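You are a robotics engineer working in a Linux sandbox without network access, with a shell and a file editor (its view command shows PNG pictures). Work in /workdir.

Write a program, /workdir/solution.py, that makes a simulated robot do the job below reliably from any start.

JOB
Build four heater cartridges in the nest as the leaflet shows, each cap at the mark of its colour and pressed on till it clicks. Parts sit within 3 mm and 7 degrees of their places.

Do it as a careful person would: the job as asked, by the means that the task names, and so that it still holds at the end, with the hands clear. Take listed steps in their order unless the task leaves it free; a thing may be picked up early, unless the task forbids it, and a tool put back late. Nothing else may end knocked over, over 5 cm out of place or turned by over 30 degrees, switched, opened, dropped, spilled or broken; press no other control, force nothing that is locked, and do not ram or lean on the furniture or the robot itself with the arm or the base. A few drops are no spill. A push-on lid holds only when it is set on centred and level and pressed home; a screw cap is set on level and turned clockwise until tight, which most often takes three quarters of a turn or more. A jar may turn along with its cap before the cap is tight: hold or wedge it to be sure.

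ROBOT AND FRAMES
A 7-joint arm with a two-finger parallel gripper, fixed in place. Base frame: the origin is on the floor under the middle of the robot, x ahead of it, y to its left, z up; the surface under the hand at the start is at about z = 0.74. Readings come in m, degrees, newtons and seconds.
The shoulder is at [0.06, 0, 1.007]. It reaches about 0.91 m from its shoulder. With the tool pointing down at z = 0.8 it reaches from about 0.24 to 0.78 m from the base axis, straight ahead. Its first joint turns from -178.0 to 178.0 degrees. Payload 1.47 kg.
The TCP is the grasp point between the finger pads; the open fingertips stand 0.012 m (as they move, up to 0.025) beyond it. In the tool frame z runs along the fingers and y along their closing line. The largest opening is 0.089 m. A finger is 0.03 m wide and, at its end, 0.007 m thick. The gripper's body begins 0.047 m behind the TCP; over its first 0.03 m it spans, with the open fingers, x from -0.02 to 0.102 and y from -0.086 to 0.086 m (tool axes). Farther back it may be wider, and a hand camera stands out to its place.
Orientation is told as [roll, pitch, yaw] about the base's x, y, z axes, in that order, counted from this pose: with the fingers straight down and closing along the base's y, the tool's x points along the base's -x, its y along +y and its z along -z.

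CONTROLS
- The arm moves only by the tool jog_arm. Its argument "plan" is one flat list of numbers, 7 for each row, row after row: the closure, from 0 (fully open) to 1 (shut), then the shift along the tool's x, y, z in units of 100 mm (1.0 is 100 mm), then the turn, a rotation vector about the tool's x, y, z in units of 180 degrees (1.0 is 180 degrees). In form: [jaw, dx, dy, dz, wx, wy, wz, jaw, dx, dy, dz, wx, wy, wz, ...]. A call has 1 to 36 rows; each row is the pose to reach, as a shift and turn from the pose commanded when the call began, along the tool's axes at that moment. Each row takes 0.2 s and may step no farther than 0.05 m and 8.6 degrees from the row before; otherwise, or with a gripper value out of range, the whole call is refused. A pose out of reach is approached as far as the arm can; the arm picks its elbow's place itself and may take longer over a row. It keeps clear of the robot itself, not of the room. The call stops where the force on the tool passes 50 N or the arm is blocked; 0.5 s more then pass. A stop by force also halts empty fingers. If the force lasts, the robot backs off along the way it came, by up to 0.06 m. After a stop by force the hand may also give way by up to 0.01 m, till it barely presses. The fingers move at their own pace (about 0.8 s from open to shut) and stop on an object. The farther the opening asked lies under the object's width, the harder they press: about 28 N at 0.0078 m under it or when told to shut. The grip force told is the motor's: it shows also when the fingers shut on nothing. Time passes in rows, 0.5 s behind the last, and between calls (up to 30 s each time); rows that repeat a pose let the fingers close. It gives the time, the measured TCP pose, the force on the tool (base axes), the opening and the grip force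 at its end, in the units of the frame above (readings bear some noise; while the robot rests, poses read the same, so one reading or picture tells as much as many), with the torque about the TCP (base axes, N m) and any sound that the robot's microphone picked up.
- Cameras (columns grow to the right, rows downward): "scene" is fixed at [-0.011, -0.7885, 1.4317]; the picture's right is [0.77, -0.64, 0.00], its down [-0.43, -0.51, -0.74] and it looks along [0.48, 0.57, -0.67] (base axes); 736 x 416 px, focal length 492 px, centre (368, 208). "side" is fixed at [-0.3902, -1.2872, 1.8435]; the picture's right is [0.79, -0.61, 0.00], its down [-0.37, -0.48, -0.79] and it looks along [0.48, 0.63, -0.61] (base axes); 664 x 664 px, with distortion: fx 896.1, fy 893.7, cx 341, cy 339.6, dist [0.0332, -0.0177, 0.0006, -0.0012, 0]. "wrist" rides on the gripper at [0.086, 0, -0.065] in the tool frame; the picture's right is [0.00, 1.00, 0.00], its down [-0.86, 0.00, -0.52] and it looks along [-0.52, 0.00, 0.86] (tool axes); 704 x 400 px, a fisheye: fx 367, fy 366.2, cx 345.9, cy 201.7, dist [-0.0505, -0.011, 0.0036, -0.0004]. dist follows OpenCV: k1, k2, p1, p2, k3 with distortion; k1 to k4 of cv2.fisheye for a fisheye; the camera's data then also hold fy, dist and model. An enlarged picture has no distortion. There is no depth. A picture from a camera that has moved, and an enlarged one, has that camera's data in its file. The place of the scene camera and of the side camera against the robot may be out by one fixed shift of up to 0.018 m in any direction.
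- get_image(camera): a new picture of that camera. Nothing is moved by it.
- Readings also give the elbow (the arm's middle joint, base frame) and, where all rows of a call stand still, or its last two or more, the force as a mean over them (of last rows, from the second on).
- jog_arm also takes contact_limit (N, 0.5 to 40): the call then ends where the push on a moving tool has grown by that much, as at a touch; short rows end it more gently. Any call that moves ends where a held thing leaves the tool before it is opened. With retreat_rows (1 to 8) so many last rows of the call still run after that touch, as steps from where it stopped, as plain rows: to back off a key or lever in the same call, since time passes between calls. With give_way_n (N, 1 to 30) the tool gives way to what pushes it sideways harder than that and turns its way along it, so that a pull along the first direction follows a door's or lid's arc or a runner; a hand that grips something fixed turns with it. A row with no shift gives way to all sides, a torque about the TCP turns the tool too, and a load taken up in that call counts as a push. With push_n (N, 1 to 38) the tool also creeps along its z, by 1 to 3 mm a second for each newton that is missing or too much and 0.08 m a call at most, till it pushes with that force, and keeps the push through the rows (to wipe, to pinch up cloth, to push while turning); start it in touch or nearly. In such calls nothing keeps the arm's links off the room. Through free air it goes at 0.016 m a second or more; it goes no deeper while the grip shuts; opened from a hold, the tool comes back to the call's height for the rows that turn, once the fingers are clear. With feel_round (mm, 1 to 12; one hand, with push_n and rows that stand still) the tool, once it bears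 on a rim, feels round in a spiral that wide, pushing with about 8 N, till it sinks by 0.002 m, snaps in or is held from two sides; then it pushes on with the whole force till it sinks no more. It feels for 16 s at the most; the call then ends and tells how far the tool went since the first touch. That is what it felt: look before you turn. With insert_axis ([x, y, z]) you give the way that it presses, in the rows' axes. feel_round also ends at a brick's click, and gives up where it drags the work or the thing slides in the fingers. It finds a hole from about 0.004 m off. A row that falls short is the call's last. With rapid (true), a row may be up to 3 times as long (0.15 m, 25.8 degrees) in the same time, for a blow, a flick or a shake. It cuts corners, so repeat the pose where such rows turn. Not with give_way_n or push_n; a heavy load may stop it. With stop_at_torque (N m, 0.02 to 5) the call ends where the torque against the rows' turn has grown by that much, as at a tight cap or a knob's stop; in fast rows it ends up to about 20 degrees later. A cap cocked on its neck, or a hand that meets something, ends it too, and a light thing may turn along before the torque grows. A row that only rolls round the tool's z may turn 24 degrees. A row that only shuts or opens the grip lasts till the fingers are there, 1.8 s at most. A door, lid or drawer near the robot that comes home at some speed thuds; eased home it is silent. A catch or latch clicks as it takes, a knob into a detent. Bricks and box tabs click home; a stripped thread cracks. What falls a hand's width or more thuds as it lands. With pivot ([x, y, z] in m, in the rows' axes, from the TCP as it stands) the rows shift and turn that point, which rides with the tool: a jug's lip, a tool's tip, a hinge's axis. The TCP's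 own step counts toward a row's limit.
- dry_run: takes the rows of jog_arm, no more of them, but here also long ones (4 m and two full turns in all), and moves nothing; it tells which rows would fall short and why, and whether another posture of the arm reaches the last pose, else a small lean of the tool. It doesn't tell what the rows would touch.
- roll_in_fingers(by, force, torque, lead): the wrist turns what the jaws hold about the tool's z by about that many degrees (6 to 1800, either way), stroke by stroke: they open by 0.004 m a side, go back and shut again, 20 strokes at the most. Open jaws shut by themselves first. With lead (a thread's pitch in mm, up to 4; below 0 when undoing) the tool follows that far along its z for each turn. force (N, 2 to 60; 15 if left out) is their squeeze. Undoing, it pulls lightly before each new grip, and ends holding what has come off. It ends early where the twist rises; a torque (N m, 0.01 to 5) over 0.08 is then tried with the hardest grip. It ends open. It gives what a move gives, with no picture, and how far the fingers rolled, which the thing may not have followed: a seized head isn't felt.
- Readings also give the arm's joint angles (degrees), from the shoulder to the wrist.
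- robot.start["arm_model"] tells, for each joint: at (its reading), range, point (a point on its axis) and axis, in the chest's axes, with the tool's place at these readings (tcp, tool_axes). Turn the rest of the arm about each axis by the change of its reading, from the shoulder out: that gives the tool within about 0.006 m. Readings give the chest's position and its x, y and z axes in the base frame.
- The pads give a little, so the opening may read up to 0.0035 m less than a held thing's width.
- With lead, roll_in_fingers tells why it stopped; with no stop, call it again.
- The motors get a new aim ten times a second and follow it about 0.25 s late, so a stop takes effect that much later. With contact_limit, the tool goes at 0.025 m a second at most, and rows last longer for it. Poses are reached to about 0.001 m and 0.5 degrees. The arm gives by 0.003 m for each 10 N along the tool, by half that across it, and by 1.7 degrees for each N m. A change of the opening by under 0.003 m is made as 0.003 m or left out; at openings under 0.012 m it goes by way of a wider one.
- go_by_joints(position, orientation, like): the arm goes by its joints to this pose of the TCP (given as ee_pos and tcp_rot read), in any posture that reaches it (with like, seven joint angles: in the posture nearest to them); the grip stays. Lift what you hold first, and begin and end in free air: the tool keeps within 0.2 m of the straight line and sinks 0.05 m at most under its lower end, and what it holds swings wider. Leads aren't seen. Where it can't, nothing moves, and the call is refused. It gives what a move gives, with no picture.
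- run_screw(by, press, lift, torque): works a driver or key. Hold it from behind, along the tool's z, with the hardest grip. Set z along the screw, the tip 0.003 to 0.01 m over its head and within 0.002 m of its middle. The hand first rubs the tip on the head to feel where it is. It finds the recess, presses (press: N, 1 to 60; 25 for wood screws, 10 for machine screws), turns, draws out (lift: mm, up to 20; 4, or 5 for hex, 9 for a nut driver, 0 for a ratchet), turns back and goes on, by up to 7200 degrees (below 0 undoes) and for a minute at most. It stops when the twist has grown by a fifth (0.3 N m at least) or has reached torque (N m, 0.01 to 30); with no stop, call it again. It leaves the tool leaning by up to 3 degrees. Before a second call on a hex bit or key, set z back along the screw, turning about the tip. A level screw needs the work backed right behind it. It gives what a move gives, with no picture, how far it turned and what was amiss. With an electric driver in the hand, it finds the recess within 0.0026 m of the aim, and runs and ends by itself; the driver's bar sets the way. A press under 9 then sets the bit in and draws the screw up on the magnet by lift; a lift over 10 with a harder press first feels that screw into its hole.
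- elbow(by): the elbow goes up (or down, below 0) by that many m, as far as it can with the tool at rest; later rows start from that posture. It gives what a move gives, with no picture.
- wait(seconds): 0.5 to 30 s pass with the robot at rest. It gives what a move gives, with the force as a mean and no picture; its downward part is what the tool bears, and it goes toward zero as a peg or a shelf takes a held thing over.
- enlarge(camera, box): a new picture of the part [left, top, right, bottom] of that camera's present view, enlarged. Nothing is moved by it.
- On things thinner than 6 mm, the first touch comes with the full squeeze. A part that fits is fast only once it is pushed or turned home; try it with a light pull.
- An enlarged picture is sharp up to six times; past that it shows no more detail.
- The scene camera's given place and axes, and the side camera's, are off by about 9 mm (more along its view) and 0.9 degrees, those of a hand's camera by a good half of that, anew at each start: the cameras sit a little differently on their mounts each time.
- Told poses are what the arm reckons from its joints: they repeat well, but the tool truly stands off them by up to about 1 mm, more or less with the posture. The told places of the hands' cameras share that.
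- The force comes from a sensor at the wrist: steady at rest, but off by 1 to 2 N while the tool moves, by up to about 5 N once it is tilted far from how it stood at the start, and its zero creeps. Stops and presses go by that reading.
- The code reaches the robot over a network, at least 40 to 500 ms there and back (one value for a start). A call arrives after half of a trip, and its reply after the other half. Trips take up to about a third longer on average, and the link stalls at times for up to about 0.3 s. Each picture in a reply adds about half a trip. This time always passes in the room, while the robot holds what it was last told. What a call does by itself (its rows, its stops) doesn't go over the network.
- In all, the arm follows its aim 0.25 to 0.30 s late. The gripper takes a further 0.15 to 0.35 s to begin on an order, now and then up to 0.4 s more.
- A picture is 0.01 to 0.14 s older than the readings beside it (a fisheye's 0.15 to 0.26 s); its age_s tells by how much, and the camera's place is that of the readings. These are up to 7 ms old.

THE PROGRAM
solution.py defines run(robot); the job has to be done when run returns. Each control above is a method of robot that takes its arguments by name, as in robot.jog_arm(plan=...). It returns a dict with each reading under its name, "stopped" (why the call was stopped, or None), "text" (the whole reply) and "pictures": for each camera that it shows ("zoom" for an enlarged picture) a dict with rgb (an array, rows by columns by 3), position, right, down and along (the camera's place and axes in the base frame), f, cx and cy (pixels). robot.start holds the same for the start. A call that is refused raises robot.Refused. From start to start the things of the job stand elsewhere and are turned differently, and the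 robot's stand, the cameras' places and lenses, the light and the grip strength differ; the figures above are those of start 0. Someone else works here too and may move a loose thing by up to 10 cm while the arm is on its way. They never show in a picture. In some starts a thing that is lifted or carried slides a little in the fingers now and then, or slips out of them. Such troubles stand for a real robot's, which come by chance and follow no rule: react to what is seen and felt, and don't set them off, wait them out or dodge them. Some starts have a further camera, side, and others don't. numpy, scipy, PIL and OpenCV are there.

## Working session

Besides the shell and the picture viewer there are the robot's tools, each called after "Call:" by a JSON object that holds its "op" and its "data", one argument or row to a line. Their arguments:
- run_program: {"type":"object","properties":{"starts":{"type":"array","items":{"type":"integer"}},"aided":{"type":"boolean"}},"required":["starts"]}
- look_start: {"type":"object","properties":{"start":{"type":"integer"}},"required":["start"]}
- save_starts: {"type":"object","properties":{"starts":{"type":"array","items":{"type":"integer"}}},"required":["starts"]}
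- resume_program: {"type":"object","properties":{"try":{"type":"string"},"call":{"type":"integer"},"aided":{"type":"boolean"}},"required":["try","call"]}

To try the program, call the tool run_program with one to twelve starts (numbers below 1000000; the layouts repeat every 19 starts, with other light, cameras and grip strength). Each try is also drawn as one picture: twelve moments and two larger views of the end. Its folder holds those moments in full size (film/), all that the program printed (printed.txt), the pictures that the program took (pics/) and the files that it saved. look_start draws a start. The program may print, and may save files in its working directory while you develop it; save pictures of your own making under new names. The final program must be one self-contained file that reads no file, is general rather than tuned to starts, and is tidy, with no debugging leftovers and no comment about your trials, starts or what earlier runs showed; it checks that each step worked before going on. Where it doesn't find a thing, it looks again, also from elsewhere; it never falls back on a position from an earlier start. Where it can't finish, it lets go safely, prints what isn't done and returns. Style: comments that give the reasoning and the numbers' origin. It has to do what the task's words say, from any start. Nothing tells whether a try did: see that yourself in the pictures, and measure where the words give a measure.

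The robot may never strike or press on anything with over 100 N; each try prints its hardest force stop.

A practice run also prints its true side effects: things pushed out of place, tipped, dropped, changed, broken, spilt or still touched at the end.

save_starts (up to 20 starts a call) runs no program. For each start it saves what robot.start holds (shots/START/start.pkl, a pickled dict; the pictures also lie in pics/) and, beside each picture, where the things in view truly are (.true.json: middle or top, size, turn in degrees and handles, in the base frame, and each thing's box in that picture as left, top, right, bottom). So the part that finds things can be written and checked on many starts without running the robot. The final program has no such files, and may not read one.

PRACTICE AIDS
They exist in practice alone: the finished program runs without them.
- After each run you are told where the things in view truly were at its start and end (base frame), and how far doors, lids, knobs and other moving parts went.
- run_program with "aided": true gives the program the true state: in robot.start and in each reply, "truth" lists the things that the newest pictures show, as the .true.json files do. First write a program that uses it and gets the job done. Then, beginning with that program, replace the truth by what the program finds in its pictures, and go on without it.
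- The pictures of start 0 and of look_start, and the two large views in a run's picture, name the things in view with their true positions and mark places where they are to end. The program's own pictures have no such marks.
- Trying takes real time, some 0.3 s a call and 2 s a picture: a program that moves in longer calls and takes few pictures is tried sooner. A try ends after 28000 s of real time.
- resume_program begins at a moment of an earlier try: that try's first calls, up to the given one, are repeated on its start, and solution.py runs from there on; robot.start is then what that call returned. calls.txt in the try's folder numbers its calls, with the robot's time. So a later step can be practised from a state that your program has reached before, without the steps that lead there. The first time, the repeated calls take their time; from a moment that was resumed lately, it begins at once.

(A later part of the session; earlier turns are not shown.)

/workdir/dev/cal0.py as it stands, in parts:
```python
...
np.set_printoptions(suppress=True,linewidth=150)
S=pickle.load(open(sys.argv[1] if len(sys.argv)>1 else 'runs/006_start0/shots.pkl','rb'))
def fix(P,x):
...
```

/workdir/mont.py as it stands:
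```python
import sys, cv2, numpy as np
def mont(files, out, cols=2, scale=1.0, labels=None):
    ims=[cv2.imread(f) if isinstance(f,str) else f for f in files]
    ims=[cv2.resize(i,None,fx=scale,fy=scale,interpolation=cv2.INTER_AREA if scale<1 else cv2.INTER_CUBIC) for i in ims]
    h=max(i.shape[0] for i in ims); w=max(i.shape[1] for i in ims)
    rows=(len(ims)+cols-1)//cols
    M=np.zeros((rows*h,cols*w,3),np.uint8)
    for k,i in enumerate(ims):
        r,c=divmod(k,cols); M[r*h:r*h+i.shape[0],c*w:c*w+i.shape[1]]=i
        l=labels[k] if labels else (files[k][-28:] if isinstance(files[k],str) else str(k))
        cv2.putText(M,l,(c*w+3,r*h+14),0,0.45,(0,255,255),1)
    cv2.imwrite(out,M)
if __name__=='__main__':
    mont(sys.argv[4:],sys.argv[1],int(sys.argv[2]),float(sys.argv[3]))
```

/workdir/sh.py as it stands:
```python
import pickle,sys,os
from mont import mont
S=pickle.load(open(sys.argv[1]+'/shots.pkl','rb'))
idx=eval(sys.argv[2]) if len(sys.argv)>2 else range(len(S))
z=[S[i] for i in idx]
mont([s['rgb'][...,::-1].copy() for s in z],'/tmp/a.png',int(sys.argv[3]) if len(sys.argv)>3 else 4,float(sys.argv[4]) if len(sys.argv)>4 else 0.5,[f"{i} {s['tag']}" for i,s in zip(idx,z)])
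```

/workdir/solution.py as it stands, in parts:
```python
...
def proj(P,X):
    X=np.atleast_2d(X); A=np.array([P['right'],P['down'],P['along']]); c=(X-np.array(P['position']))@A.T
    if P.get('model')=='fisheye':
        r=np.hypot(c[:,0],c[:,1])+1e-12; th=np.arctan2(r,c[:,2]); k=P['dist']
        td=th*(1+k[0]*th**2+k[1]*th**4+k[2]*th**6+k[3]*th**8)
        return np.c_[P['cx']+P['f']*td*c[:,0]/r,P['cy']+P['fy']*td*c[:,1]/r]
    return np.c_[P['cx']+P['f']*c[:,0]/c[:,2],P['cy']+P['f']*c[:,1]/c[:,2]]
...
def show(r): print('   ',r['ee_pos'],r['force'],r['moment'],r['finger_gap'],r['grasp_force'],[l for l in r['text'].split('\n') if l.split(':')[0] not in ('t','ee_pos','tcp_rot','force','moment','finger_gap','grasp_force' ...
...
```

Call:
{"op": "resume_program", "data": {
  "try": "008_start0",
  "call": 85
}}

```text
start 0: the program ran to its end; ended at 173 s after 38 calls; force stops 0; side effects: none; picture: runs/009_start0/film.png
truly, at the start (base frame, m): large shell middle [0.473, 0.223, 0.775], turned -97.0 degrees; large wick middle [0.397, 0.232, 0.766], turned -97.0 degrees; large unit middle [0.435, -0.156, 0.75], turned -172.0 degrees; brass contact middle [0.359, -0.436, 0.75], turned -90.0 degrees; large shell middle [0.47, 0.169, 0.775], turned -97.0 degrees; large wick middle [0.387, 0.179, 0.766], turned -97.0 degrees; large unit middle [0.375, -0.304, 0.75], turned -101.0 degrees; brass contact middle [0.351, -0.49, 0.75], turned -90.0 degrees; large shell middle [0.456, 0.116, 0.775], turned -97.0 degrees; large wick middle [0.378, 0.126, 0.766], turned -97.0 degrees; large unit middle [0.408, -0.235, 0.75], turned 43.0 degrees; brass contact middle [0.355, -0.544, 0.75], turned -90.0 degrees; large shell middle [0.455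, 0.062, 0.775], turned -97.0 degrees; large wick middle [0.378, 0.072, 0.766], turned -97.0 degrees; large unit middle [0.561, -0.306, 0.75], turned 179.0 degrees; brass contact middle [0.356, -0.598, 0.75], turned -90.0 degrees
truly, at the end (base frame, m): large shell middle [0.473, 0.223, 0.775], turned -97.0 degrees; large wick middle [0.397, 0.232, 0.766], turned -97.0 degrees; large unit middle [0.435, -0.156, 0.75], turned -172.0 degrees; brass contact middle [0.493, -0.151, 0.817], turned -50.0 degrees; large shell middle [0.47, 0.169, 0.775], turned -97.0 degrees; large wick middle [0.387, 0.179, 0.766], turned -97.0 degrees; large unit middle [0.493, -0.151, 0.792], turned 142.0 degrees; brass contact middle [0.351, -0.49, 0.75], turned -90.0 degrees; large shell middle [0.456, 0.116, 0.775], turned -97.0 degrees; large wick middle [0.378, 0.126, 0.766], turned -97.0 degrees; large unit middle [0.408, -0.235, 0.75], turned 43.0 degrees; brass contact middle [0.355, -0.544, 0.75], turned -90.0 degrees; large shell middle [0.493, -0.151, 0.777], turned -100.0 degrees; large unit middle [0.561, -0.306, 0.75], turned 179.0 degrees; brass contact middle [0.356, -0.598, 0.75], turned -90.0 degrees; red cap middle [0.422, -0.544, 0.752], turned -90.0 degrees
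.829] [-0.1, 0.1, 0.2] [-0.04, -0.03, 0.0] 0.0334 27.4 ["stopped in row 2: the force on the tool changed by as much as was asked; the commanded pose now lies on the row's line, as far along as the tool got"]
go 146.2 [ 0.6 -0.4  1.4] 
    [0.4924, -0.1516, 0.8289] [-0.9, 0.2, 3.5] [-0.03, -0.01, -0.01] 0.0334 26.8 []
go 147.4 [ 0.9 -0.3  2.8] 
    [0.4927, -0.1515, 0.8288] [-0.8, 0.2, 5.0] [-0.06, -0.02, 0.0] 0.0334 27.2 []
go 148.6 [ 1.4 -0.4  4.2] 
    [0.4932, -0.1516, 0.8287] [-1.2, 0.6, 6.6] [-0.08, 0.03, -0.01] 0.0334 27.3 []
go 149.7 [ 1.4 -0.6  5.5] 
    [0.4932, -0.1518, 0.8285] [-2.6, 1.8, 10.8] [-0.01, 0.09, 0.0] 0.0334 27.2 []
go 150.8 [ 1.9 -0.5  6.9] 
    [0.4937, -0.1517, 0.8284] [-3.5, 1.7, 13.1] [-0.02, 0.14, -0.01] 0.0334 27.4 []
go 152.0 [ 1.9 -0.6  8.3] 
    [0.4937, -0.1518, 0.8283] [-3.8, 2.0, 15.9] [0.01, 0.09, 0.0] 0.0334 27.5 []
go 153.1 [ 2.3 -0.6  9.7] 
    [0.4941, -0.1518, 0.8282] [-4.3, 2.3, 17.7] [0.03, 0.1, -0.01] 0.0334 27.5 []
go 154.3 [ 2.8 -1.1 11. ] 
    [0.4946, -0.1523, 0.828] [-4.8, 1.8, 19.2] [0.05, 0.09, 0.0] 0.0334 27.0 []
go 155.5 [ 2.9 -0.9 11.2] 
    [0.4947, -0.1521, 0.8267] [-5.1, 1.5, 20.1] [0.09, 0.04, 0.01] 0.0334 27.8 ['heard: snap']
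go 156.7 [ 3.5 -1.3 11.7] 
    [0.4953, -0.1525, 0.8257] [-5.5, 1.6, 21.9] [0.1, 0.02, -0.01] 0.0334 27.6 []
go 157.8 [ 3.7 -1.2 12.8] 
    [0.4955, -0.1524, 0.8253] [-4.8, 1.0, 21.9] [0.12, 0.02, -0.01] 0.0334 28.1 []
go 159.0 [ 3.5 -1.3 13.1] 
    [0.4953, -0.1525, 0.8241] [-3.9, 2.0, 22.2] [0.11, -0.01, -0.01] 0.0334 27.5 []
go 160.9 [ 0.6 -0.2  0.2] 
    [0.4924, -0.1514, 0.8243] [1.6, -0.9, 0.7] [-0.12, -0.19, 0.0] 0.0334 27.8 []
go 162.4 [ 0.2 -0.1 -0.2] 
    [0.492, -0.1513, 0.8239] [-0.3, 0.0, -0.3] [0.0, -0.05, 0.0] 0.0441 0.1 ['mean force: [0.25, -0.22, -0.1]']
go 163.5 [0.6 0.1 0.2] 
go 166.2 [ 0.5  0.  -0.2] 
go 168.0 [ 0.4 -0.3 22.2] stopped in row 2: the force on the tool changed by as much as was asked; the commanded pose now lies on the row's line, as far along as the tool got
    [0.4922, -0.1515, 0.8422] [0.0, 0.1, 0.9] [-0.05, 0.0, 0.0] 0.0167 0.0 ["stopped in row 2: the force on the tool changed by as much as was asked; the commanded pose now lies on the row's line, as far along as the tool got"]
go 171.4 [ 3.4 -0.2 -1.1] 
    [0.4956, -0.1517, 0.8411] [-13.3, 5.6, 41.5] [0.36, 0.6, -0.03] 0.0156 3.2 ['mean force: [-10.49, 4.16, 33.77]']
go 172.9 [ -0.2   0.2 -22.8] stopped in row 2: the held thing left the tool; the commanded pose is now the measured one
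```

```bash
cd /workdir; rm /tmp/a.png; head -20 runs/009_start0/printed.txt | cut -c1-130;  python3 sh.py runs/009_start0 'range(10)' 5 0.43
```

```text
dict_keys(['stopped', 'text', 't', 'ee_pos', 'tcp_rot', 'force', 'moment', 'finger_gap', 'grasp_force', 'joint angles', 'elbow', '
go 129.1 [-0.2  0.2  0.2] 
go 130.5 [-0.3  0.2 -0.1] 
go 132.1 [-0.7 -0.1  0.2] 
go 134.5 [-0.9  0.  -0.1] 
    [0.4182, -0.4366, 0.7719] [-0.6, 0.1, -0.1] [-0.02, -0.08, 0.0] 0.0334 16.6 ['mean force: [-0.56, 0.25, -0.13]']
go 136.4 [-0.9  0.  -0.1] 
    [0.4182, -0.4366, 0.7719] [-0.6, 0.4, -0.1] [-0.06, -0.08, 0.0] 0.0334 27.2 ['mean force: [-0.56, 0.24, -0.14]']
go 138.0 [-0.2  0.3  0.4] 
go 140.9 [-1.2  0.2  0.5] 
go 144.3 [-1.2  0.2  9. ] stopped in row 2: the force on the tool changed by as much as was asked; the commanded pose now lies on 
    [0.4918, -0.1512, 0.829] [-0.1, 0.1, 0.2] [-0.04, -0.03, 0.0] 0.0334 27.4 ["stopped in row 2: the force on the tool changed by
go 146.2 [ 0.6 -0.4  1.4] 
    [0.4924, -0.1516, 0.8289] [-0.9, 0.2, 3.5] [-0.03, -0.01, -0.01] 0.0334 26.8 []
go 147.4 [ 0.9 -0.3  2.8] 
    [0.4927, -0.1515, 0.8288] [-0.8, 0.2, 5.0] [-0.06, -0.02, 0.0] 0.0334 27.2 []
go 148.6 [ 1.4 -0.4  4.2] 
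    [0.4932, -0.1516, 0.8287] [-1.2, 0.6, 6.6] [-0.08, 0.03, -0.01] 0.0334 27.3 []
go 149.7 [ 1.4 -0.6  5.5] 
    [0.4932, -0.1518, 0.8285] [-2.6, 1.8, 10.8] [-0.01, 0.09, 0.0] 0.0334 27.2 []
```

View /tmp/a.png

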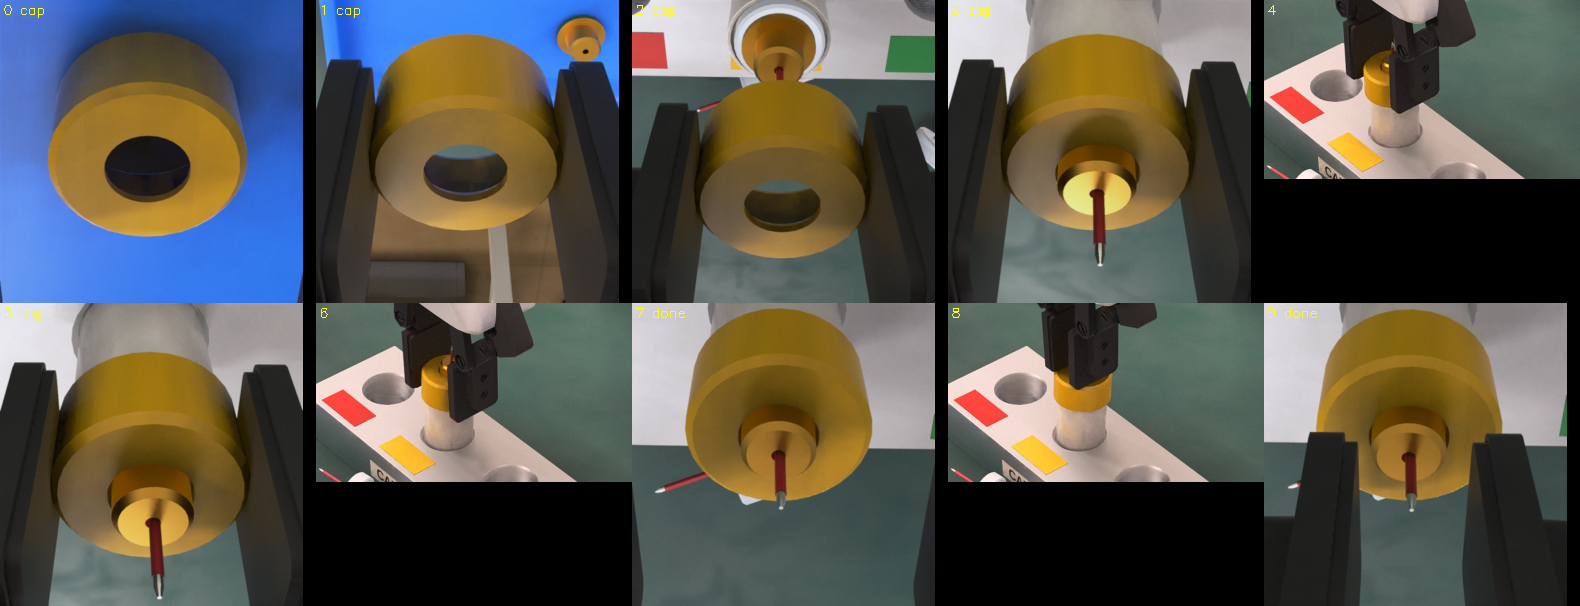

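```bash
cd /workdir
cat > dev/p1_parts.py <<'EOF'
"""Builds four heater cartridges in the nest, in the leaflet's order: shells,
wicks, heater units, brass contacts, caps.

All seeing is done with the wrist camera. It is first calibrated on the nest's
colour marks; after that every part is found by fitting its known outline to
the edges in a picture: where it lies, again in the fingers, and once more in
its place. Lengths are in m and angles in degrees unless a name says otherwise.
"""
from dataclasses import dataclass

import cv2
import numpy as np
from scipy import ndimage
from scipy.optimize import least_squares
from scipy.spatial.transform import Rotation

MM = 0.001
X, Y, UP = np.eye(3)

# ---------------------------------------------------------------------------
# The things of the job. Sizes were measured in calibrated, enlarged pictures.
# ---------------------------------------------------------------------------
NEST_HEIGHT = 30 * MM          # the nest's top over the bench
MARK_RISE = 0.6 * MM           # the colour marks are stuck on top of that
MARK_AREA = 33 * MM * 15 * MM
PITCH = 57.8 * MM              # from bore to bore
BORE_BEHIND_MARK = 30 * MM
NEST_HALF_LENGTH = 120 * MM
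NEST_FRONT, NEST_BACK = -42 * MM, 30 * MM      # its long sides, from the bores
TRAY_FLOOR = 4 * MM
HUES = {"red": 0, "yellow": 23, "green": 65, "blue": 112}    # OpenCV's 0..180


@dataclass(frozen=True)
class Shape:
    """A turned part. Its sizes are in mm along the axis, from its lower end.

    rings: (place, radius) of each circular edge; barrels: (from, to, radius) of
    each cylinder; mark: the place on the axis that stands for its position;
    seat: how high that place is over the nest's top once the part is built in.
    """
    name: str
    rings: tuple
    barrels: tuple
    mark: float
    seat: float

    @property
    def below(self):
        """From the mark down to the lower end."""
        return self.mark * MM

    @property
    def radius(self):
        return max(barrel[2] for barrel in self.barrels) * MM


SHELL = Shape("shell", ((62, 14.5), (62, 13.5), (0, 14.5)), ((0, 62, 14.5),), 62, 38)
WICK = Shape("wick", ((44, 11.1), (43, 12.2), (44, 5.2), (42.6, 3.8), (0, 12.2)),
             ((0, 43, 12.2),), 44, 22)
UNIT = Shape("unit", ((61.7, 11.7), (60.9, 12.5), (53.8, 12.5), (11, 3.25)),
             ((3, 11, 1.6), (11, 42, 3.25), (53.8, 60.9, 12.5), (61.7, 82.3, 0.9)), 57.3, 36.6)
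CONTACT = Shape("contact", ((12, 5.45), (11, 6.4), (12, 1.25), (2, 10), (0, 10)),
                ((0, 2, 10), (2, 11, 6.4)), 12, 53)
CAP = Shape("cap", ((16, 15.4), (14.8, 16.7), (16, 7.2), (0, 16.7)), ((0, 14.8, 16.7),), 16, 47)


class Trouble(Exception):
    """A step did not work out; the message says what was seen or felt."""


def unit_vector(v):
    return v / np.maximum(np.linalg.norm(v, axis=-1, keepdims=True), 1e-12)


def turn(axis, degrees):
    return Rotation.from_rotvec(unit_vector(np.asarray(axis, float)) * np.radians(degrees)).as_matrix()


def heading(degrees, rise=0.0):
    """The direction with this azimuth and elevation."""
    a, e = np.radians(degrees), np.radians(rise)
    return np.array([np.cos(a) * np.cos(e), np.sin(a) * np.cos(e), np.sin(e)])


def azimuth(v):
    return np.degrees(np.arctan2(v[1], v[0]))


def angle_between(a, b):
    return np.degrees(np.arccos(np.clip(unit_vector(a) @ unit_vector(b), -1, 1)))


def at_height(p, z):
    return np.array([p[0], p[1], z])


def apart(a, b):
    """Distance as seen from above."""
    return np.linalg.norm((np.asarray(a) - b)[..., :2], axis=-1)

EOF
cat > dev/p3_view.py <<'EOF'

# ---------------------------------------------------------------------------
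# Pictures, and the fit of a part's outline to their edges
# ---------------------------------------------------------------------------
# The wrist camera's told mount in the tool frame (columns: right, down, along).
CAMERA_AT = np.array([0.0863, 0.0, -0.0649])
CAMERA_AXES = np.array([[0, 1, 0], [-0.8557, 0, -0.5176], [-0.5176, 0, 0.8557]]).T


class View:
    """A wrist picture, with the camera's place corrected by the calibration."""

    def __init__(self, picture, mount_error, gap):
        self.picture, self.rgb, self.gap = picture, picture.get("rgb"), gap
        told = np.array([picture["right"], picture["down"], picture["along"]]).T
        self.tool_R = Rotation.from_matrix(told @ CAMERA_AXES.T).as_matrix()
        self.tool_p = np.array(picture["position"]) - self.tool_R @ CAMERA_AT
        self.edge_maps = {}
        self.correct(mount_error)

    def correct(self, mount_error):
        self.eye = self.tool_p + self.tool_R @ (CAMERA_AT + mount_error[:3])
        self.axes = self.tool_R @ Rotation.from_rotvec(mount_error[3:]).as_matrix() @ CAMERA_AXES

    def project(self, points):
        """Columns and rows of points, with pixel centres at whole numbers."""
        pic = self.picture
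        x, y, z = np.moveaxis((points - self.eye) @ self.axes, -1, 0)
        if pic.get("model") == "fisheye":
            r = np.hypot(x, y) + 1e-12
            t = np.arctan2(r, z)
            scale = t * np.polyval([*pic["dist"][::-1], 1], np.minimum(t, 1.3) ** 2) / r
        else:
            scale = 1 / np.maximum(z, 1e-3)
        return np.stack([pic["cx"] - 0.5 + pic["f"] * scale * x,
                         pic["cy"] - 0.5 + pic.get("fy", pic["f"]) * scale * y], -1)

    def pixels_per_m(self, point):
        across = unit_vector(np.cross(point - self.eye, self.axes[:, 1])) * MM
        return np.linalg.norm(self.project(point + across) - self.project(point)) / MM

    def sample(self, points, image=None):
        """The picture's values where the points (rows by columns by 3) show."""
        uv = self.project(points).astype(np.float32)
        return cv2.remap(self.rgb if image is None else image, uv[..., 0], uv[..., 1], cv2.INTER_LINEAR)

    def shows(self, points):
        """Whether points lie in the picture and are not behind a finger."""
        uv = self.project(points)
        rows, columns = self.rgb.shape[:2]
        seen = np.all((uv > 2) & (uv < [columns - 3, rows - 3]), axis=-1)
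        # The fisheye's image circle ends about 60 degrees off its axis.
        seen &= unit_vector(points - self.eye) @ self.axes[:, 2] > np.cos(np.radians(57))
        start = (self.eye - self.tool_p) @ self.tool_R
        ray = (points - self.eye) @ self.tool_R + 1e-12
        for low, high in finger_boxes(self.gap):
            a, b = (low - start) / ray, (high - start) / ray
            enter, leave = np.minimum(a, b).max(-1), np.maximum(a, b).min(-1)
            seen &= ~((enter < leave) & (enter < 1) & (leave > 0))
        return seen

    def edges(self, blur):
        """Edge directions as (cos, sin) of the doubled angle, spread over blur pixels.

        Thinned edges count alike whatever their contrast, so that light and
        shadow don't matter; clutter of mixed directions sums to nothing.
        """
        if "thin" not in self.edge_maps:
            # The square root lifts what lies in the hand's shadow.
            image = cv2.GaussianBlur(np.sqrt(self.rgb.astype(np.float32) + 4), (0, 0), 1.0)
            gx, gy = (cv2.Sobel(image, cv2.CV_32F, *order) for order in ((1, 0), (0, 1)))
            xx, yy, xy = (gx * gx).sum(2), (gy * gy).sum(2), (gx * gy).sum(2)
            direction = np.dstack([xx - yy, 2 * xy])
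            strength = np.sqrt(np.linalg.norm(direction, axis=2))
            normal = 0.5 * np.arctan2(2 * xy, xx - yy)
            rows, columns = np.indices(strength.shape, np.float32)
            ridge = np.ones(strength.shape, bool)
            for side in (-1, 1):
                ridge &= strength >= cv2.remap(strength, columns + side * np.cos(normal),
                                               rows + side * np.sin(normal), cv2.INTER_LINEAR)
            grain = np.median(strength) + 0.02
            weight = ridge * np.clip((strength / grain - 2) / 4, 0, 1)
            self.edge_maps["thin"] = (unit_vector(direction) * weight[..., None]).astype(np.float32)
        step = max(0, round(2 * np.log2(blur)))
        if step not in self.edge_maps:
            sigma = 2 ** (step / 2)
            self.edge_maps[step] = cv2.GaussianBlur(self.edge_maps["thin"], (0, 0), sigma) * (2.5 * sigma)
        return self.edge_maps[step]


class Outline:
    """The edges that a shape shows in one view when it is near a given pose."""

    def __init__(self, shape, view, p, axis, spacing):
        self.view = view
        frame = self.frames(p[None], axis[None])[0]
        eye = frame @ (view.eye - p) / MM + [0, 0, shape.mark]
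        points, tangents = [], []
        for place, radius in shape.rings:
            a = np.linspace(0, 2 * np.pi, max(12, int(2 * np.pi * radius * MM / spacing)), endpoint=False)
            points.append(np.c_[radius * np.cos(a), radius * np.sin(a), 0 * a + place])
            tangents.append(np.c_[-np.sin(a), np.cos(a), 0 * a])
        for low, high, radius in shape.barrels:
            if eye[0] > 1.5 * radius:
                cos = radius / eye[0]
                length = (high - low) * MM * eye[0] / np.linalg.norm(eye - [0, 0, high])
                s = np.linspace(low, high, int(length / spacing) + 3)[1:-1]
                for sin in (np.sqrt(1 - cos ** 2), -np.sqrt(1 - cos ** 2)):
                    points.append(np.c_[0 * s + radius * cos, 0 * s + radius * sin, s])
                    tangents.append(np.tile(UP, (len(s), 1)))
        points, tangents = np.vstack(points), np.vstack(tangents)
        open_to_view = ~self.hidden(shape, points, eye)
        local = (points[open_to_view] - [0, 0, shape.mark]) * MM
        world = p + local @ frame
        seen = view.shows(world)
        self.share = seen.mean()
        self.local = local[seen]
        along = view.project(world[seen] + 0.1 * MM * tangents[open_to_view][seen] @ frame) \
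            - view.project(world[seen])
        doubled = 2 * np.arctan2(along[:, 1], along[:, 0]) + np.pi
        self.normals = np.c_[np.cos(doubled), np.sin(doubled)].astype(np.float32)
        self.scale = view.pixels_per_m(p)

    @staticmethod
    def hidden(shape, points, eye):
        """Whether the part's own barrels stand between these points and the eye."""
        ray = eye - points
        ray[:, 2] += 1e-9
        nearest = -(points[:, :2] * ray[:, :2]).sum(1) / ((ray[:, :2] ** 2).sum(1) + 1e-9)
        hidden = np.zeros(len(points), bool)
        for low, high, radius in shape.barrels:
            # Shrunk a little, so that a barrel doesn't hide the edges on its own skin.
            ends = (np.array([[low + 0.5], [high - 0.5]]) - points[:, 2]) / ray[:, 2]
            first, last = np.maximum(ends.min(0), 0), ends.max(0)
            t = np.clip(nearest, first, np.maximum(first, last))
            off_axis = np.linalg.norm(points[:, :2] + t[:, None] * ray[:, :2], axis=1)
            hidden |= (first < last) & (off_axis < radius - 0.2)
        return hidden

    def frames(self, p, axis):
        """Rows: toward the eye, sideways, along the axis."""
        side = unit_vector(np.cross(axis, self.view.eye - p + 1e-9))
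        return np.stack([np.cross(side, axis), side, axis], 1)

    def match(self, p, axis, blur):
        """For each pose, the share of the outline that lies on an edge running its way."""
        if self.share < 0.35:
            return np.zeros(len(p))
        points = p[:, None] + self.local @ self.frames(p, axis)
        found = self.view.sample(points, self.view.edges(blur * self.scale))
        return np.clip((found * self.normals).sum(2), -0.3, 1).mean(1)


@dataclass
class Pose:
    """Where a part's mark is, which way its top points, and how well that fits."""
    p: np.ndarray
    axis: np.ndarray
    fit: float = 0.0


def refine(shape, views, pose, shifts, tips=(), reach=1.5 * MM):
    """The best pose near this one, free to shift along and to tip toward the given directions.

    A random search that narrows from reach down to the picture's sharpness.
    """
    random = np.random.default_rng(0)
    p, axis = pose.p, pose.axis
    lever = max(shape.below / 2, shape.radius)
    moves = np.array([np.r_[d, 0, 0, 0] for d in shifts] + [np.r_[0, 0, 0, d] / lever for d in tips])
    spread = np.eye(len(moves)) * reach ** 2
    for blur in np.geomspace(max(reach / 2, 0.15 * MM), 0.12 * MM, 4):
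        outlines = [Outline(shape, view, p, axis, max(2 * blur, 0.8 * MM)) for view in views]
        for _ in range(4):
            draws = random.multivariate_normal(np.zeros(len(moves)), spread, 60 * len(moves))
            draws[0] = 0
            steps = draws @ moves
            ps, axes = p + steps[:, :3], unit_vector(axis + steps[:, 3:])
            scores = np.mean([outline.match(ps, axes, blur) for outline in outlines], axis=0)
            best = np.argsort(-scores)[:len(draws) // 10]
            p, axis = ps[best[:4]].mean(0), unit_vector(axes[best[:4]].mean(0))
            spread = 0.3 * spread + 0.7 * (draws[best].T @ draws[best]) / len(best) \
                + np.eye(len(moves)) * (blur / 8) ** 2
    fits = [outline.match(p[None], axis[None], 0.2 * MM)[0] for outline in outlines]
    return Pose(p, axis, float(np.mean(fits)))


def search(shape, view, guesses, shifts, reach, step=1.0 * MM, keep=3):
    """The few best poses on a grid of shifts round each guess, for refine to start from."""
    ticks = np.arange(-int(reach / step), int(reach / step) + 1) * step
    grid = np.stack(np.meshgrid(*[ticks] * len(shifts)), -1).reshape(-1, len(shifts))
    grid = grid[np.linalg.norm(grid, axis=1) <= reach * 1.01] @ np.array(shifts)
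    found = []
    for guess in guesses:
        outline = Outline(shape, view, guess.p, guess.axis, 2.5 * step)
        scores = outline.match(guess.p + grid, np.tile(guess.axis, (len(grid), 1)), 0.6 * step)
        for _ in range(keep):
            i = np.argmax(scores)
            found.append(Pose(guess.p + grid[i], guess.axis, scores[i]))
            scores[np.linalg.norm(grid - grid[i], axis=1) < 2.5 * step] = -1
    return sorted(found, key=lambda pose: -pose.fit)[:keep]

EOF
cat > dev/p2_arm.py <<'EOF'

# ---------------------------------------------------------------------------
# The arm and its gripper
# ---------------------------------------------------------------------------
FULL_OPENING = 89 * MM
FINGER_HALF_WIDTH = 15 * MM


def fingertip(gap):
    """How far the fingertips stand beyond the TCP: they swing on 55 mm links
    (fitted to touches of the bench at five openings)."""
    return 25.1 * MM - 55 * MM + np.sqrt((55 * MM) ** 2 - (gap / 2 - 9.5 * MM) ** 2)


def finger_boxes(gap):
    """Corners, in the tool frame, of each finger's 7 mm blade and the thicker part behind it."""
    tip, boxes = fingertip(gap), []
    for thickness, front, back in ((7 * MM, 0, 22 * MM), (16 * MM, 22 * MM, 75 * MM)):
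        for inner in (gap / 2, -gap / 2 - thickness):
            boxes.append((np.array([-FINGER_HALF_WIDTH, inner, tip - back]),
                          np.array([FINGER_HALF_WIDTH, inner + thickness, tip - front])))
    return boxes

EOF
cat > dev/t1.py <<'EOF'
import pickle,json,glob,time
exec(''.join(open(f'/workdir/dev/{n}.py').read() for n in ('p1_parts','p2_arm','p3_view')))
from mont import mont
np.set_printoptions(suppress=True,linewidth=150,precision=4,legacy='1.25')
x,M=pickle.load(open('/tmp/cal.pkl','rb'))
def ld(f,gap):
    P=json.load(open(f[:-4]+'.json')); P['rgb']=cv2.imread(f)[...,::-1].copy(); return View(P,x,gap)
def draw(shape,v,pose):
    im=v.rgb[...,::-1].copy(); e=np.linalg.norm(v.edge_maps['thin'],axis=2)
    im=np.maximum(im,(e*200).astype(np.uint8)[...,None]*np.array([1,1,0],np.uint8))
    o=Outline(shape,v,pose.p,pose.axis,1e-3); uv=v.project(pose.p+o.local@o.frames(pose.p[None],pose.axis[None])[0])
    for u in uv: cv2.circle(im,(int(u[0]*16),int(u[1]*16)),30,(0,0,255),-1,cv2.LINE_AA,4)
    return im
if __name__=='__main__':
    out=[];lab=[]
    Z=lambda r:sorted(glob.glob(f'/workdir/runs/{r}_start0/pics/*zoom.png'))
    z7,z8,z9=Z('007'),Z('008'),Z('009'); z8=z8[-16:]; z9=z9[-10:]
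    def go(shape,f,gap,p=None,hand=None,axis=UP):
        v=ld(f,gap); t=time.time()
        if hand is not None:
            p=v.tool_p+v.tool_R@hand; axis=v.tool_R@axis if shape is UNIT else UP
        c=search(shape,v,[Pose(np.array(p),axis)],[X,Y],0.006)
        tips=[] if hand is None else [np.cross(axis,v.tool_R[:,1])]
        if shape is UNIT: tips=[unit_vector(np.cross(axis,X)),unit_vector(np.cross(axis,np.cross(axis,X)))]
        b=max([refine(shape,[v],q,[X,Y,UP],tips) for q in c],key=lambda q:q.fit)
        print(shape.name,f[-12:],round(b.fit,2),b.p if hand is None else (b.p-v.tool_p)@v.tool_R*1e3,b.axis if hand is None else b.axis@v.tool_R,round(time.time()-t,2)); out.append(draw(shape,v,b)); lab.append(f'{b.fit:.2f}')
    go(SHELL,z7[0],.043,[.455,.061,.806]); go(SHELL,z7[1],.029,hand=[0,0,.007]); go(SHELL,z7[2],.029,hand=[0,0,.007]); go(SHELL,z7[3],.039,[.492,-.152,.808])
    go(WICK,z7[4],.038,[.377,.071,.788]); u=np.array([0.3328-.4146,-0.2967+.3130,.7593-.7411]); u=unit_vector(u)
    go(UNIT,z7[8],.04,np.array([.4146,-.313,.7411])+.0573*u,axis=u); go(UNIT,z7[9],.025,hand=[-.003,0,.0155],axis=np.array([.911,0,-.412])); go(UNIT,z8[1],.025,hand=[-.003,0,.0155],axis=np.array([.911,0,-.412]))
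    go(CONTACT,z8[7],.026,[.357,-.436,.756]); go(CONTACT,z8[9],.0129,hand=[0,0,.0175]); go(CAP,z9[0],.046,[.418,-.437,.76]); go(CAP,z9[2],.0334,hand=[0,0,.012])
    mont(out,'/tmp/a.png',4,0.55,lab)
EOF
rm -f /tmp/a.png; cp mont.py dev/; python3 dev/t1.py
```

```text
shell 019_zoom.png 0.86 [0.4538 0.0611 0.8055] [0. 0. 1.] 0.23
shell 024_zoom.png 0.87 [-2.1258  0.14    7.4057] [-0.0015  0.0005 -1.    ] 0.23
shell 026_zoom.png 0.84 [-2.2791  0.1433  7.534 ] [-0.002 -0.    -1.   ] 0.22
shell 031_zoom.png 0.72 [ 0.4911 -0.152   0.8071] [0. 0. 1.] 0.18
wick 035_zoom.png 0.79 [0.3759 0.0708 0.7879] [0. 0. 1.] 0.2
unit 051_zoom.png 0.74 [ 0.3608 -0.3018  0.7527] [-0.958   0.1869  0.2176] 0.23
unit 056_zoom.png 0.72 [-3.7505  0.1005 16.398 ] [ 0.9106 -0.0055 -0.4133] 0.2
unit 068_zoom.png 0.75 [-2.9768  0.0372 15.4974] [ 0.8429 -0.0194 -0.5376] 0.2
contact 084_zoom.png 0.9 [ 0.3573 -0.4361  0.7564] [0. 0. 1.] 0.16
contact 091_zoom.png 0.77 [-0.5105  0.1306 18.4283] [ 0.0397  0.0034 -0.9992] 0.16
cap 112_zoom.png 0.84 [ 0.4172 -0.4369  0.7609] [0. 0. 1.] 0.22
cap 120_zoom.png 0.78 [-0.02    0.0401 10.8101] [-0.0022 -0.0066 -1.    ] 0.25
```

View /tmp/a.png

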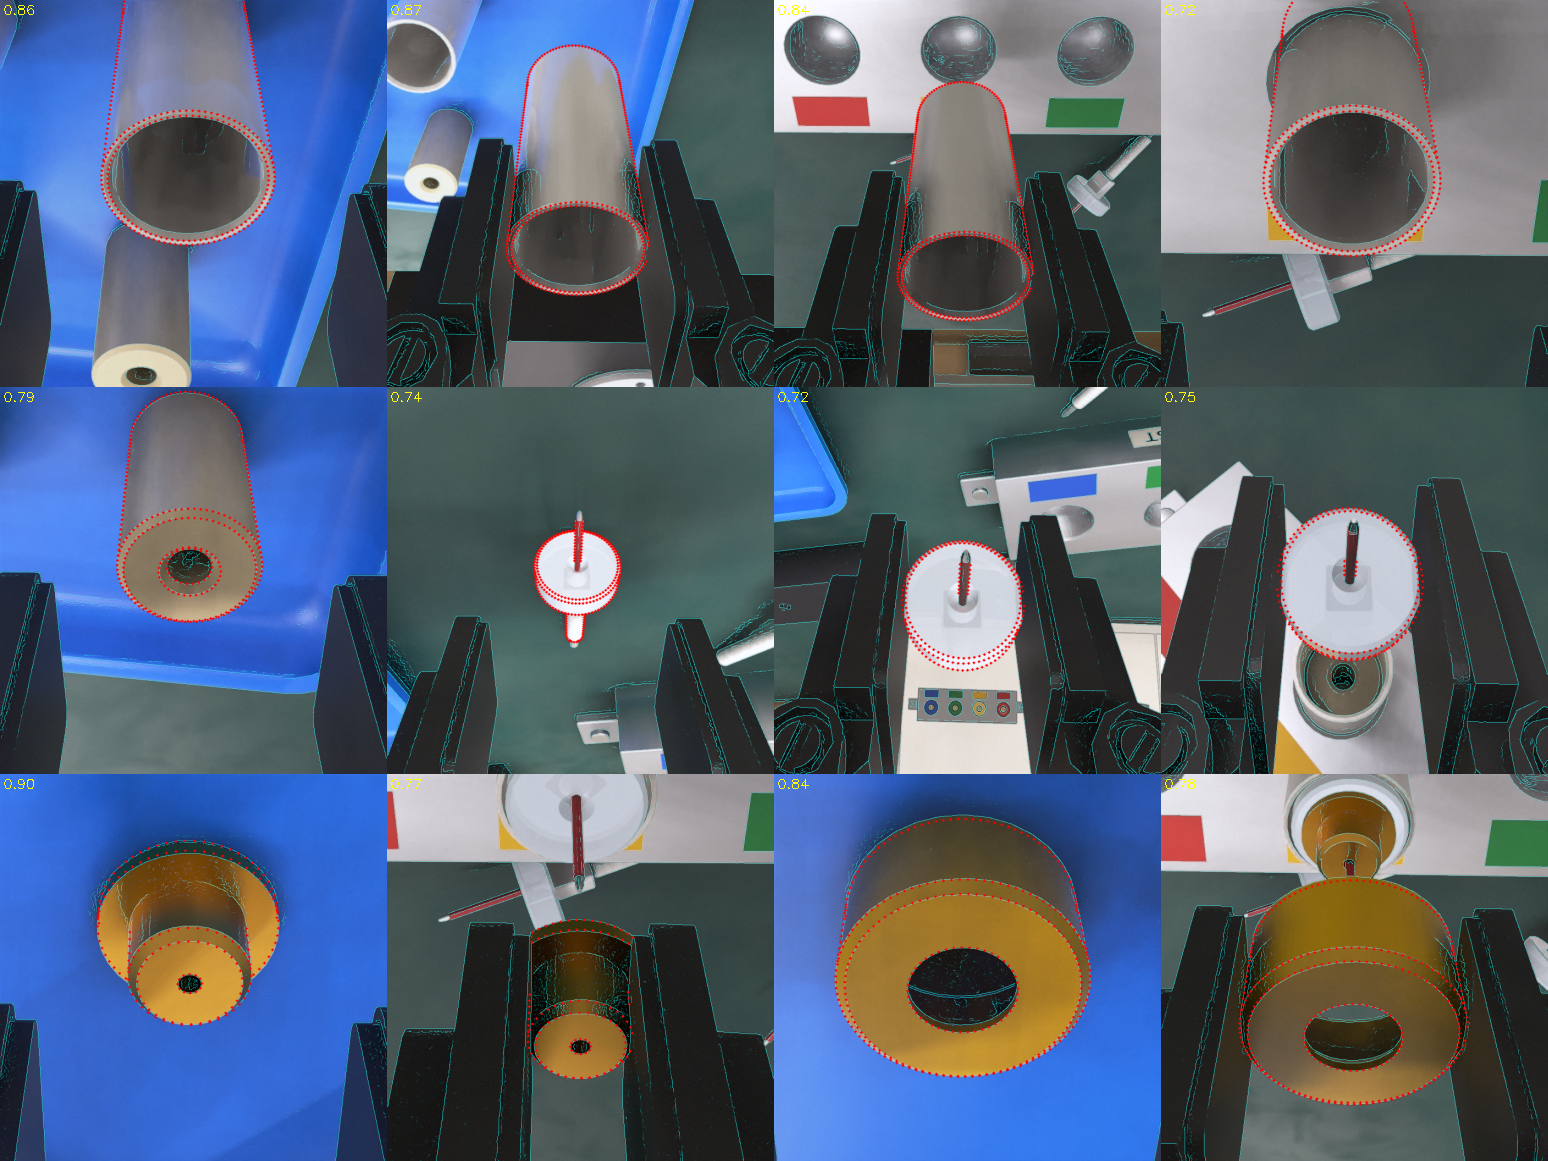

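```bash
cd /workdir; cat > dev/t2.py <<'EOF'
exec(open('/workdir/dev/t1.py').read().split("if __name__")[0])
import dataclasses
S=pickle.load(open('runs/006_start0/shots.pkl','rb')); Z6=[View(s,x,.089) for s in S if s['box']]
Z=lambda r:sorted(glob.glob(f'/workdir/runs/{r}_start0/pics/*zoom.png'))
z7,z8,z9=Z('007'),Z('008')[-16:],Z('009')[-10:]
u=unit_vector(np.array([0.3328-.4146,-0.2967+.3130,.7593-.7411])); D=np.array([.4146,-.313,.7411])+.0573*u
def H(f,gap,h,ax=None):
    v=ld(f,gap); return (v,Pose(v.tool_p+v.tool_R@np.array(h),UP if ax is None else v.tool_R@np.array(ax)))
UNIT=dataclasses.replace(UNIT,rings=UNIT.rings+((61.7,3.3),(82.3,0.9),(53,11.7),(58,0.9)))
A=[.911,0,-.412]
sets={SHELL:[(Z6[9],Pose(np.array([.4544,.0609,.8055]),UP)),(Z6[10],Pose(np.array([.4544,.0609,.8055]),UP)),(ld(z7[0],.043),Pose(np.array([.4538,.0611,.8055]),UP)),H(z7[1],.029,[-.0021,0,.0074]),H(z7[2],.029,[-.0021,0,.0074])],
WICK:[(v,Pose(np.array([.3762,.0709,.7875]),UP)) for v in (Z6[7],Z6[8],ld(z7[4],.038))],
CONTACT:[(v,Pose(np.array([.3573,-.4361,.7562]),UP)) for v in (Z6[5],Z6[6],ld(z8[7],.026))]+[H(z8[9],.0129,[-.0005,0,.0184]),H(z8[8],.0129,[-.0005,0,.0184])],
CAP:[(v,Pose(np.array([.4176,-.4369,.7607]),UP)) for v in (ld(z8[-1],.024),ld(z8[-2],.024),ld(z9[0],.046))]+[H(z9[1],.0334,[0,0,.011]),H(z9[2],.0334,[0,0,.011])],
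UNIT:[(v,Pose(D,u)) for v in (Z6[2],Z6[3],Z6[4],ld(z7[8],.04))]+[H(z7[9],.025,[-.0037,0,.0163],A),H(z8[1],.025,[-.0037,0,.0163],A),(ld(z8[5],.033),Pose(np.array([.4912,-.1518,.807]),UP)),(ld(z8[6],.033),Pose(np.array([.4912,-.1518,.807]),UP))]}
for sh,data in sets.items():
    for it in range(3):
        ps=[]
        for v,q in data:
            tips=[] if sh.name!='unit' else [unit_vector(np.cross(q.axis,X)),unit_vector(np.cross(q.axis,np.cross(q.axis,X)))]
            ps.append(refine(sh,[v],q,[X,Y,UP],tips,reach=1e-3))
        rings=list(sh.rings); sc=[]
        for k,(s0,r0) in enumerate(sh.rings):
            def f(ds,dr):
                tot=0
                for (v,_),q in zip(data,ps):
                    s2=dataclasses.replace(sh,rings=((s0+ds,r0+dr),)); o=Outline(s2,v,q.p,q.axis,8e-4); n=max(12,int(2*np.pi*(r0+dr)/0.8))
                    w=o.local; m=(np.abs(w[:,2]/MM+sh.mark-s0-ds)<1e-6)&(np.abs(np.hypot(w[:,0],w[:,1])/MM-r0-dr)<1e-6)
                    if m.sum(): o.local=w[m]; o.normals=o.normals[m]; o.share=1; tot+=o.match(q.p[None],q.axis[None],1.2e-4)[0]*m.sum()/n
                return tot/len(data)
            best=max(((f(ds,dr)-0.02*np.hypot(ds,dr),ds,dr) for ds in np.arange(-.6,.61,.2) for dr in np.arange(-.3,.31,.1)))
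            rings[k]=(round(s0+best[1],2),round(r0+best[2],2)); sc.append(round(float(best[0]),2))
        sh=dataclasses.replace(sh,rings=tuple(rings))
    print(sh.name,[tuple(map(float,r)) for r in sh.rings],sc); print('   ',[(round(q.fit,2),round(q.p[2]*1e3,1),round(angle_between(q.axis,d[1].axis),1)) for q,d in zip(ps,data)])
EOF
time python3 dev/t2.py
```

```text
shell [(62.0, 14.5), (62.0, 13.5), (0.4, 14.6)] [0.7, 0.74, 0.17]
    [(0.98, 805.5, 0.0), (0.94, 805.7, 0.0), (0.86, 805.5, 0.0), (0.87, 882.4, 0.0), (0.84, 882.6, 0.0)]
wick [(44.0, 11.2), (43.0, 12.2), (44.0, 5.0), (42.8, 3.8), (1.0, 12.3)] [0.74, 0.9, 0.76, 0.95, 0.18]
    [(0.89, 787.8, 0.0), (0.95, 787.9, 0.0), (0.86, 788.0, 0.0)]
contact [(12.0, 5.55), (10.8, 6.5), (12.0, 1.15), (2.4, 10.0), (0.2, 10.1)] [0.94, 0.73, 0.92, 0.56, 0.46]
    [(0.97, 756.4, 0.0), (0.92, 756.4, 0.0), (0.96, 756.2, 0.0), (0.81, 866.3, 0.0), (0.86, 867.6, 0.0)]
cap [(16.0, 15.3), (14.6, 16.7), (16.0, 7.1), (-0.8, 16.8)] [0.83, 0.74, 0.84, 0.37]
    [(0.93, 761.5, 0.0), (0.89, 762.3, 0.0), (0.95, 761.2, 0.0), (0.89, 874.4, 0.0), (0.87, 864.6, 0.0)]
unit [(61.7, 11.7), (60.9, 12.5), (53.8, 12.5), (11.0, 3.05), (61.7, 3.2), (82.7, 0.8), (52.8, 12.3), (58.0, 0.9)] [0.52, 0.59, 0.36, 0.14, 0.4, 0.32, 0.25, -0.0]
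    [(0.6, 752.0, 2.7), (0.68, 751.8, 1.4), (0.57, 751.3, 2.4), (0.71, 752.7, 0.2), (0.71, 885.2, 0.3), (0.78, 883.6, 0.2), (0.73, 806.4, 0.3), (0.82, 806.2, 0.1)]<string>:240: RuntimeWarning: Mean of empty slice.
numpy/_core/_methods.py:144: RuntimeWarning: invalid value encountered in scalar divide
  ret = ret.dtype.type(ret / rcount)

real	0m21.614s
user	0m20.975s
sys	0m0.790s
```

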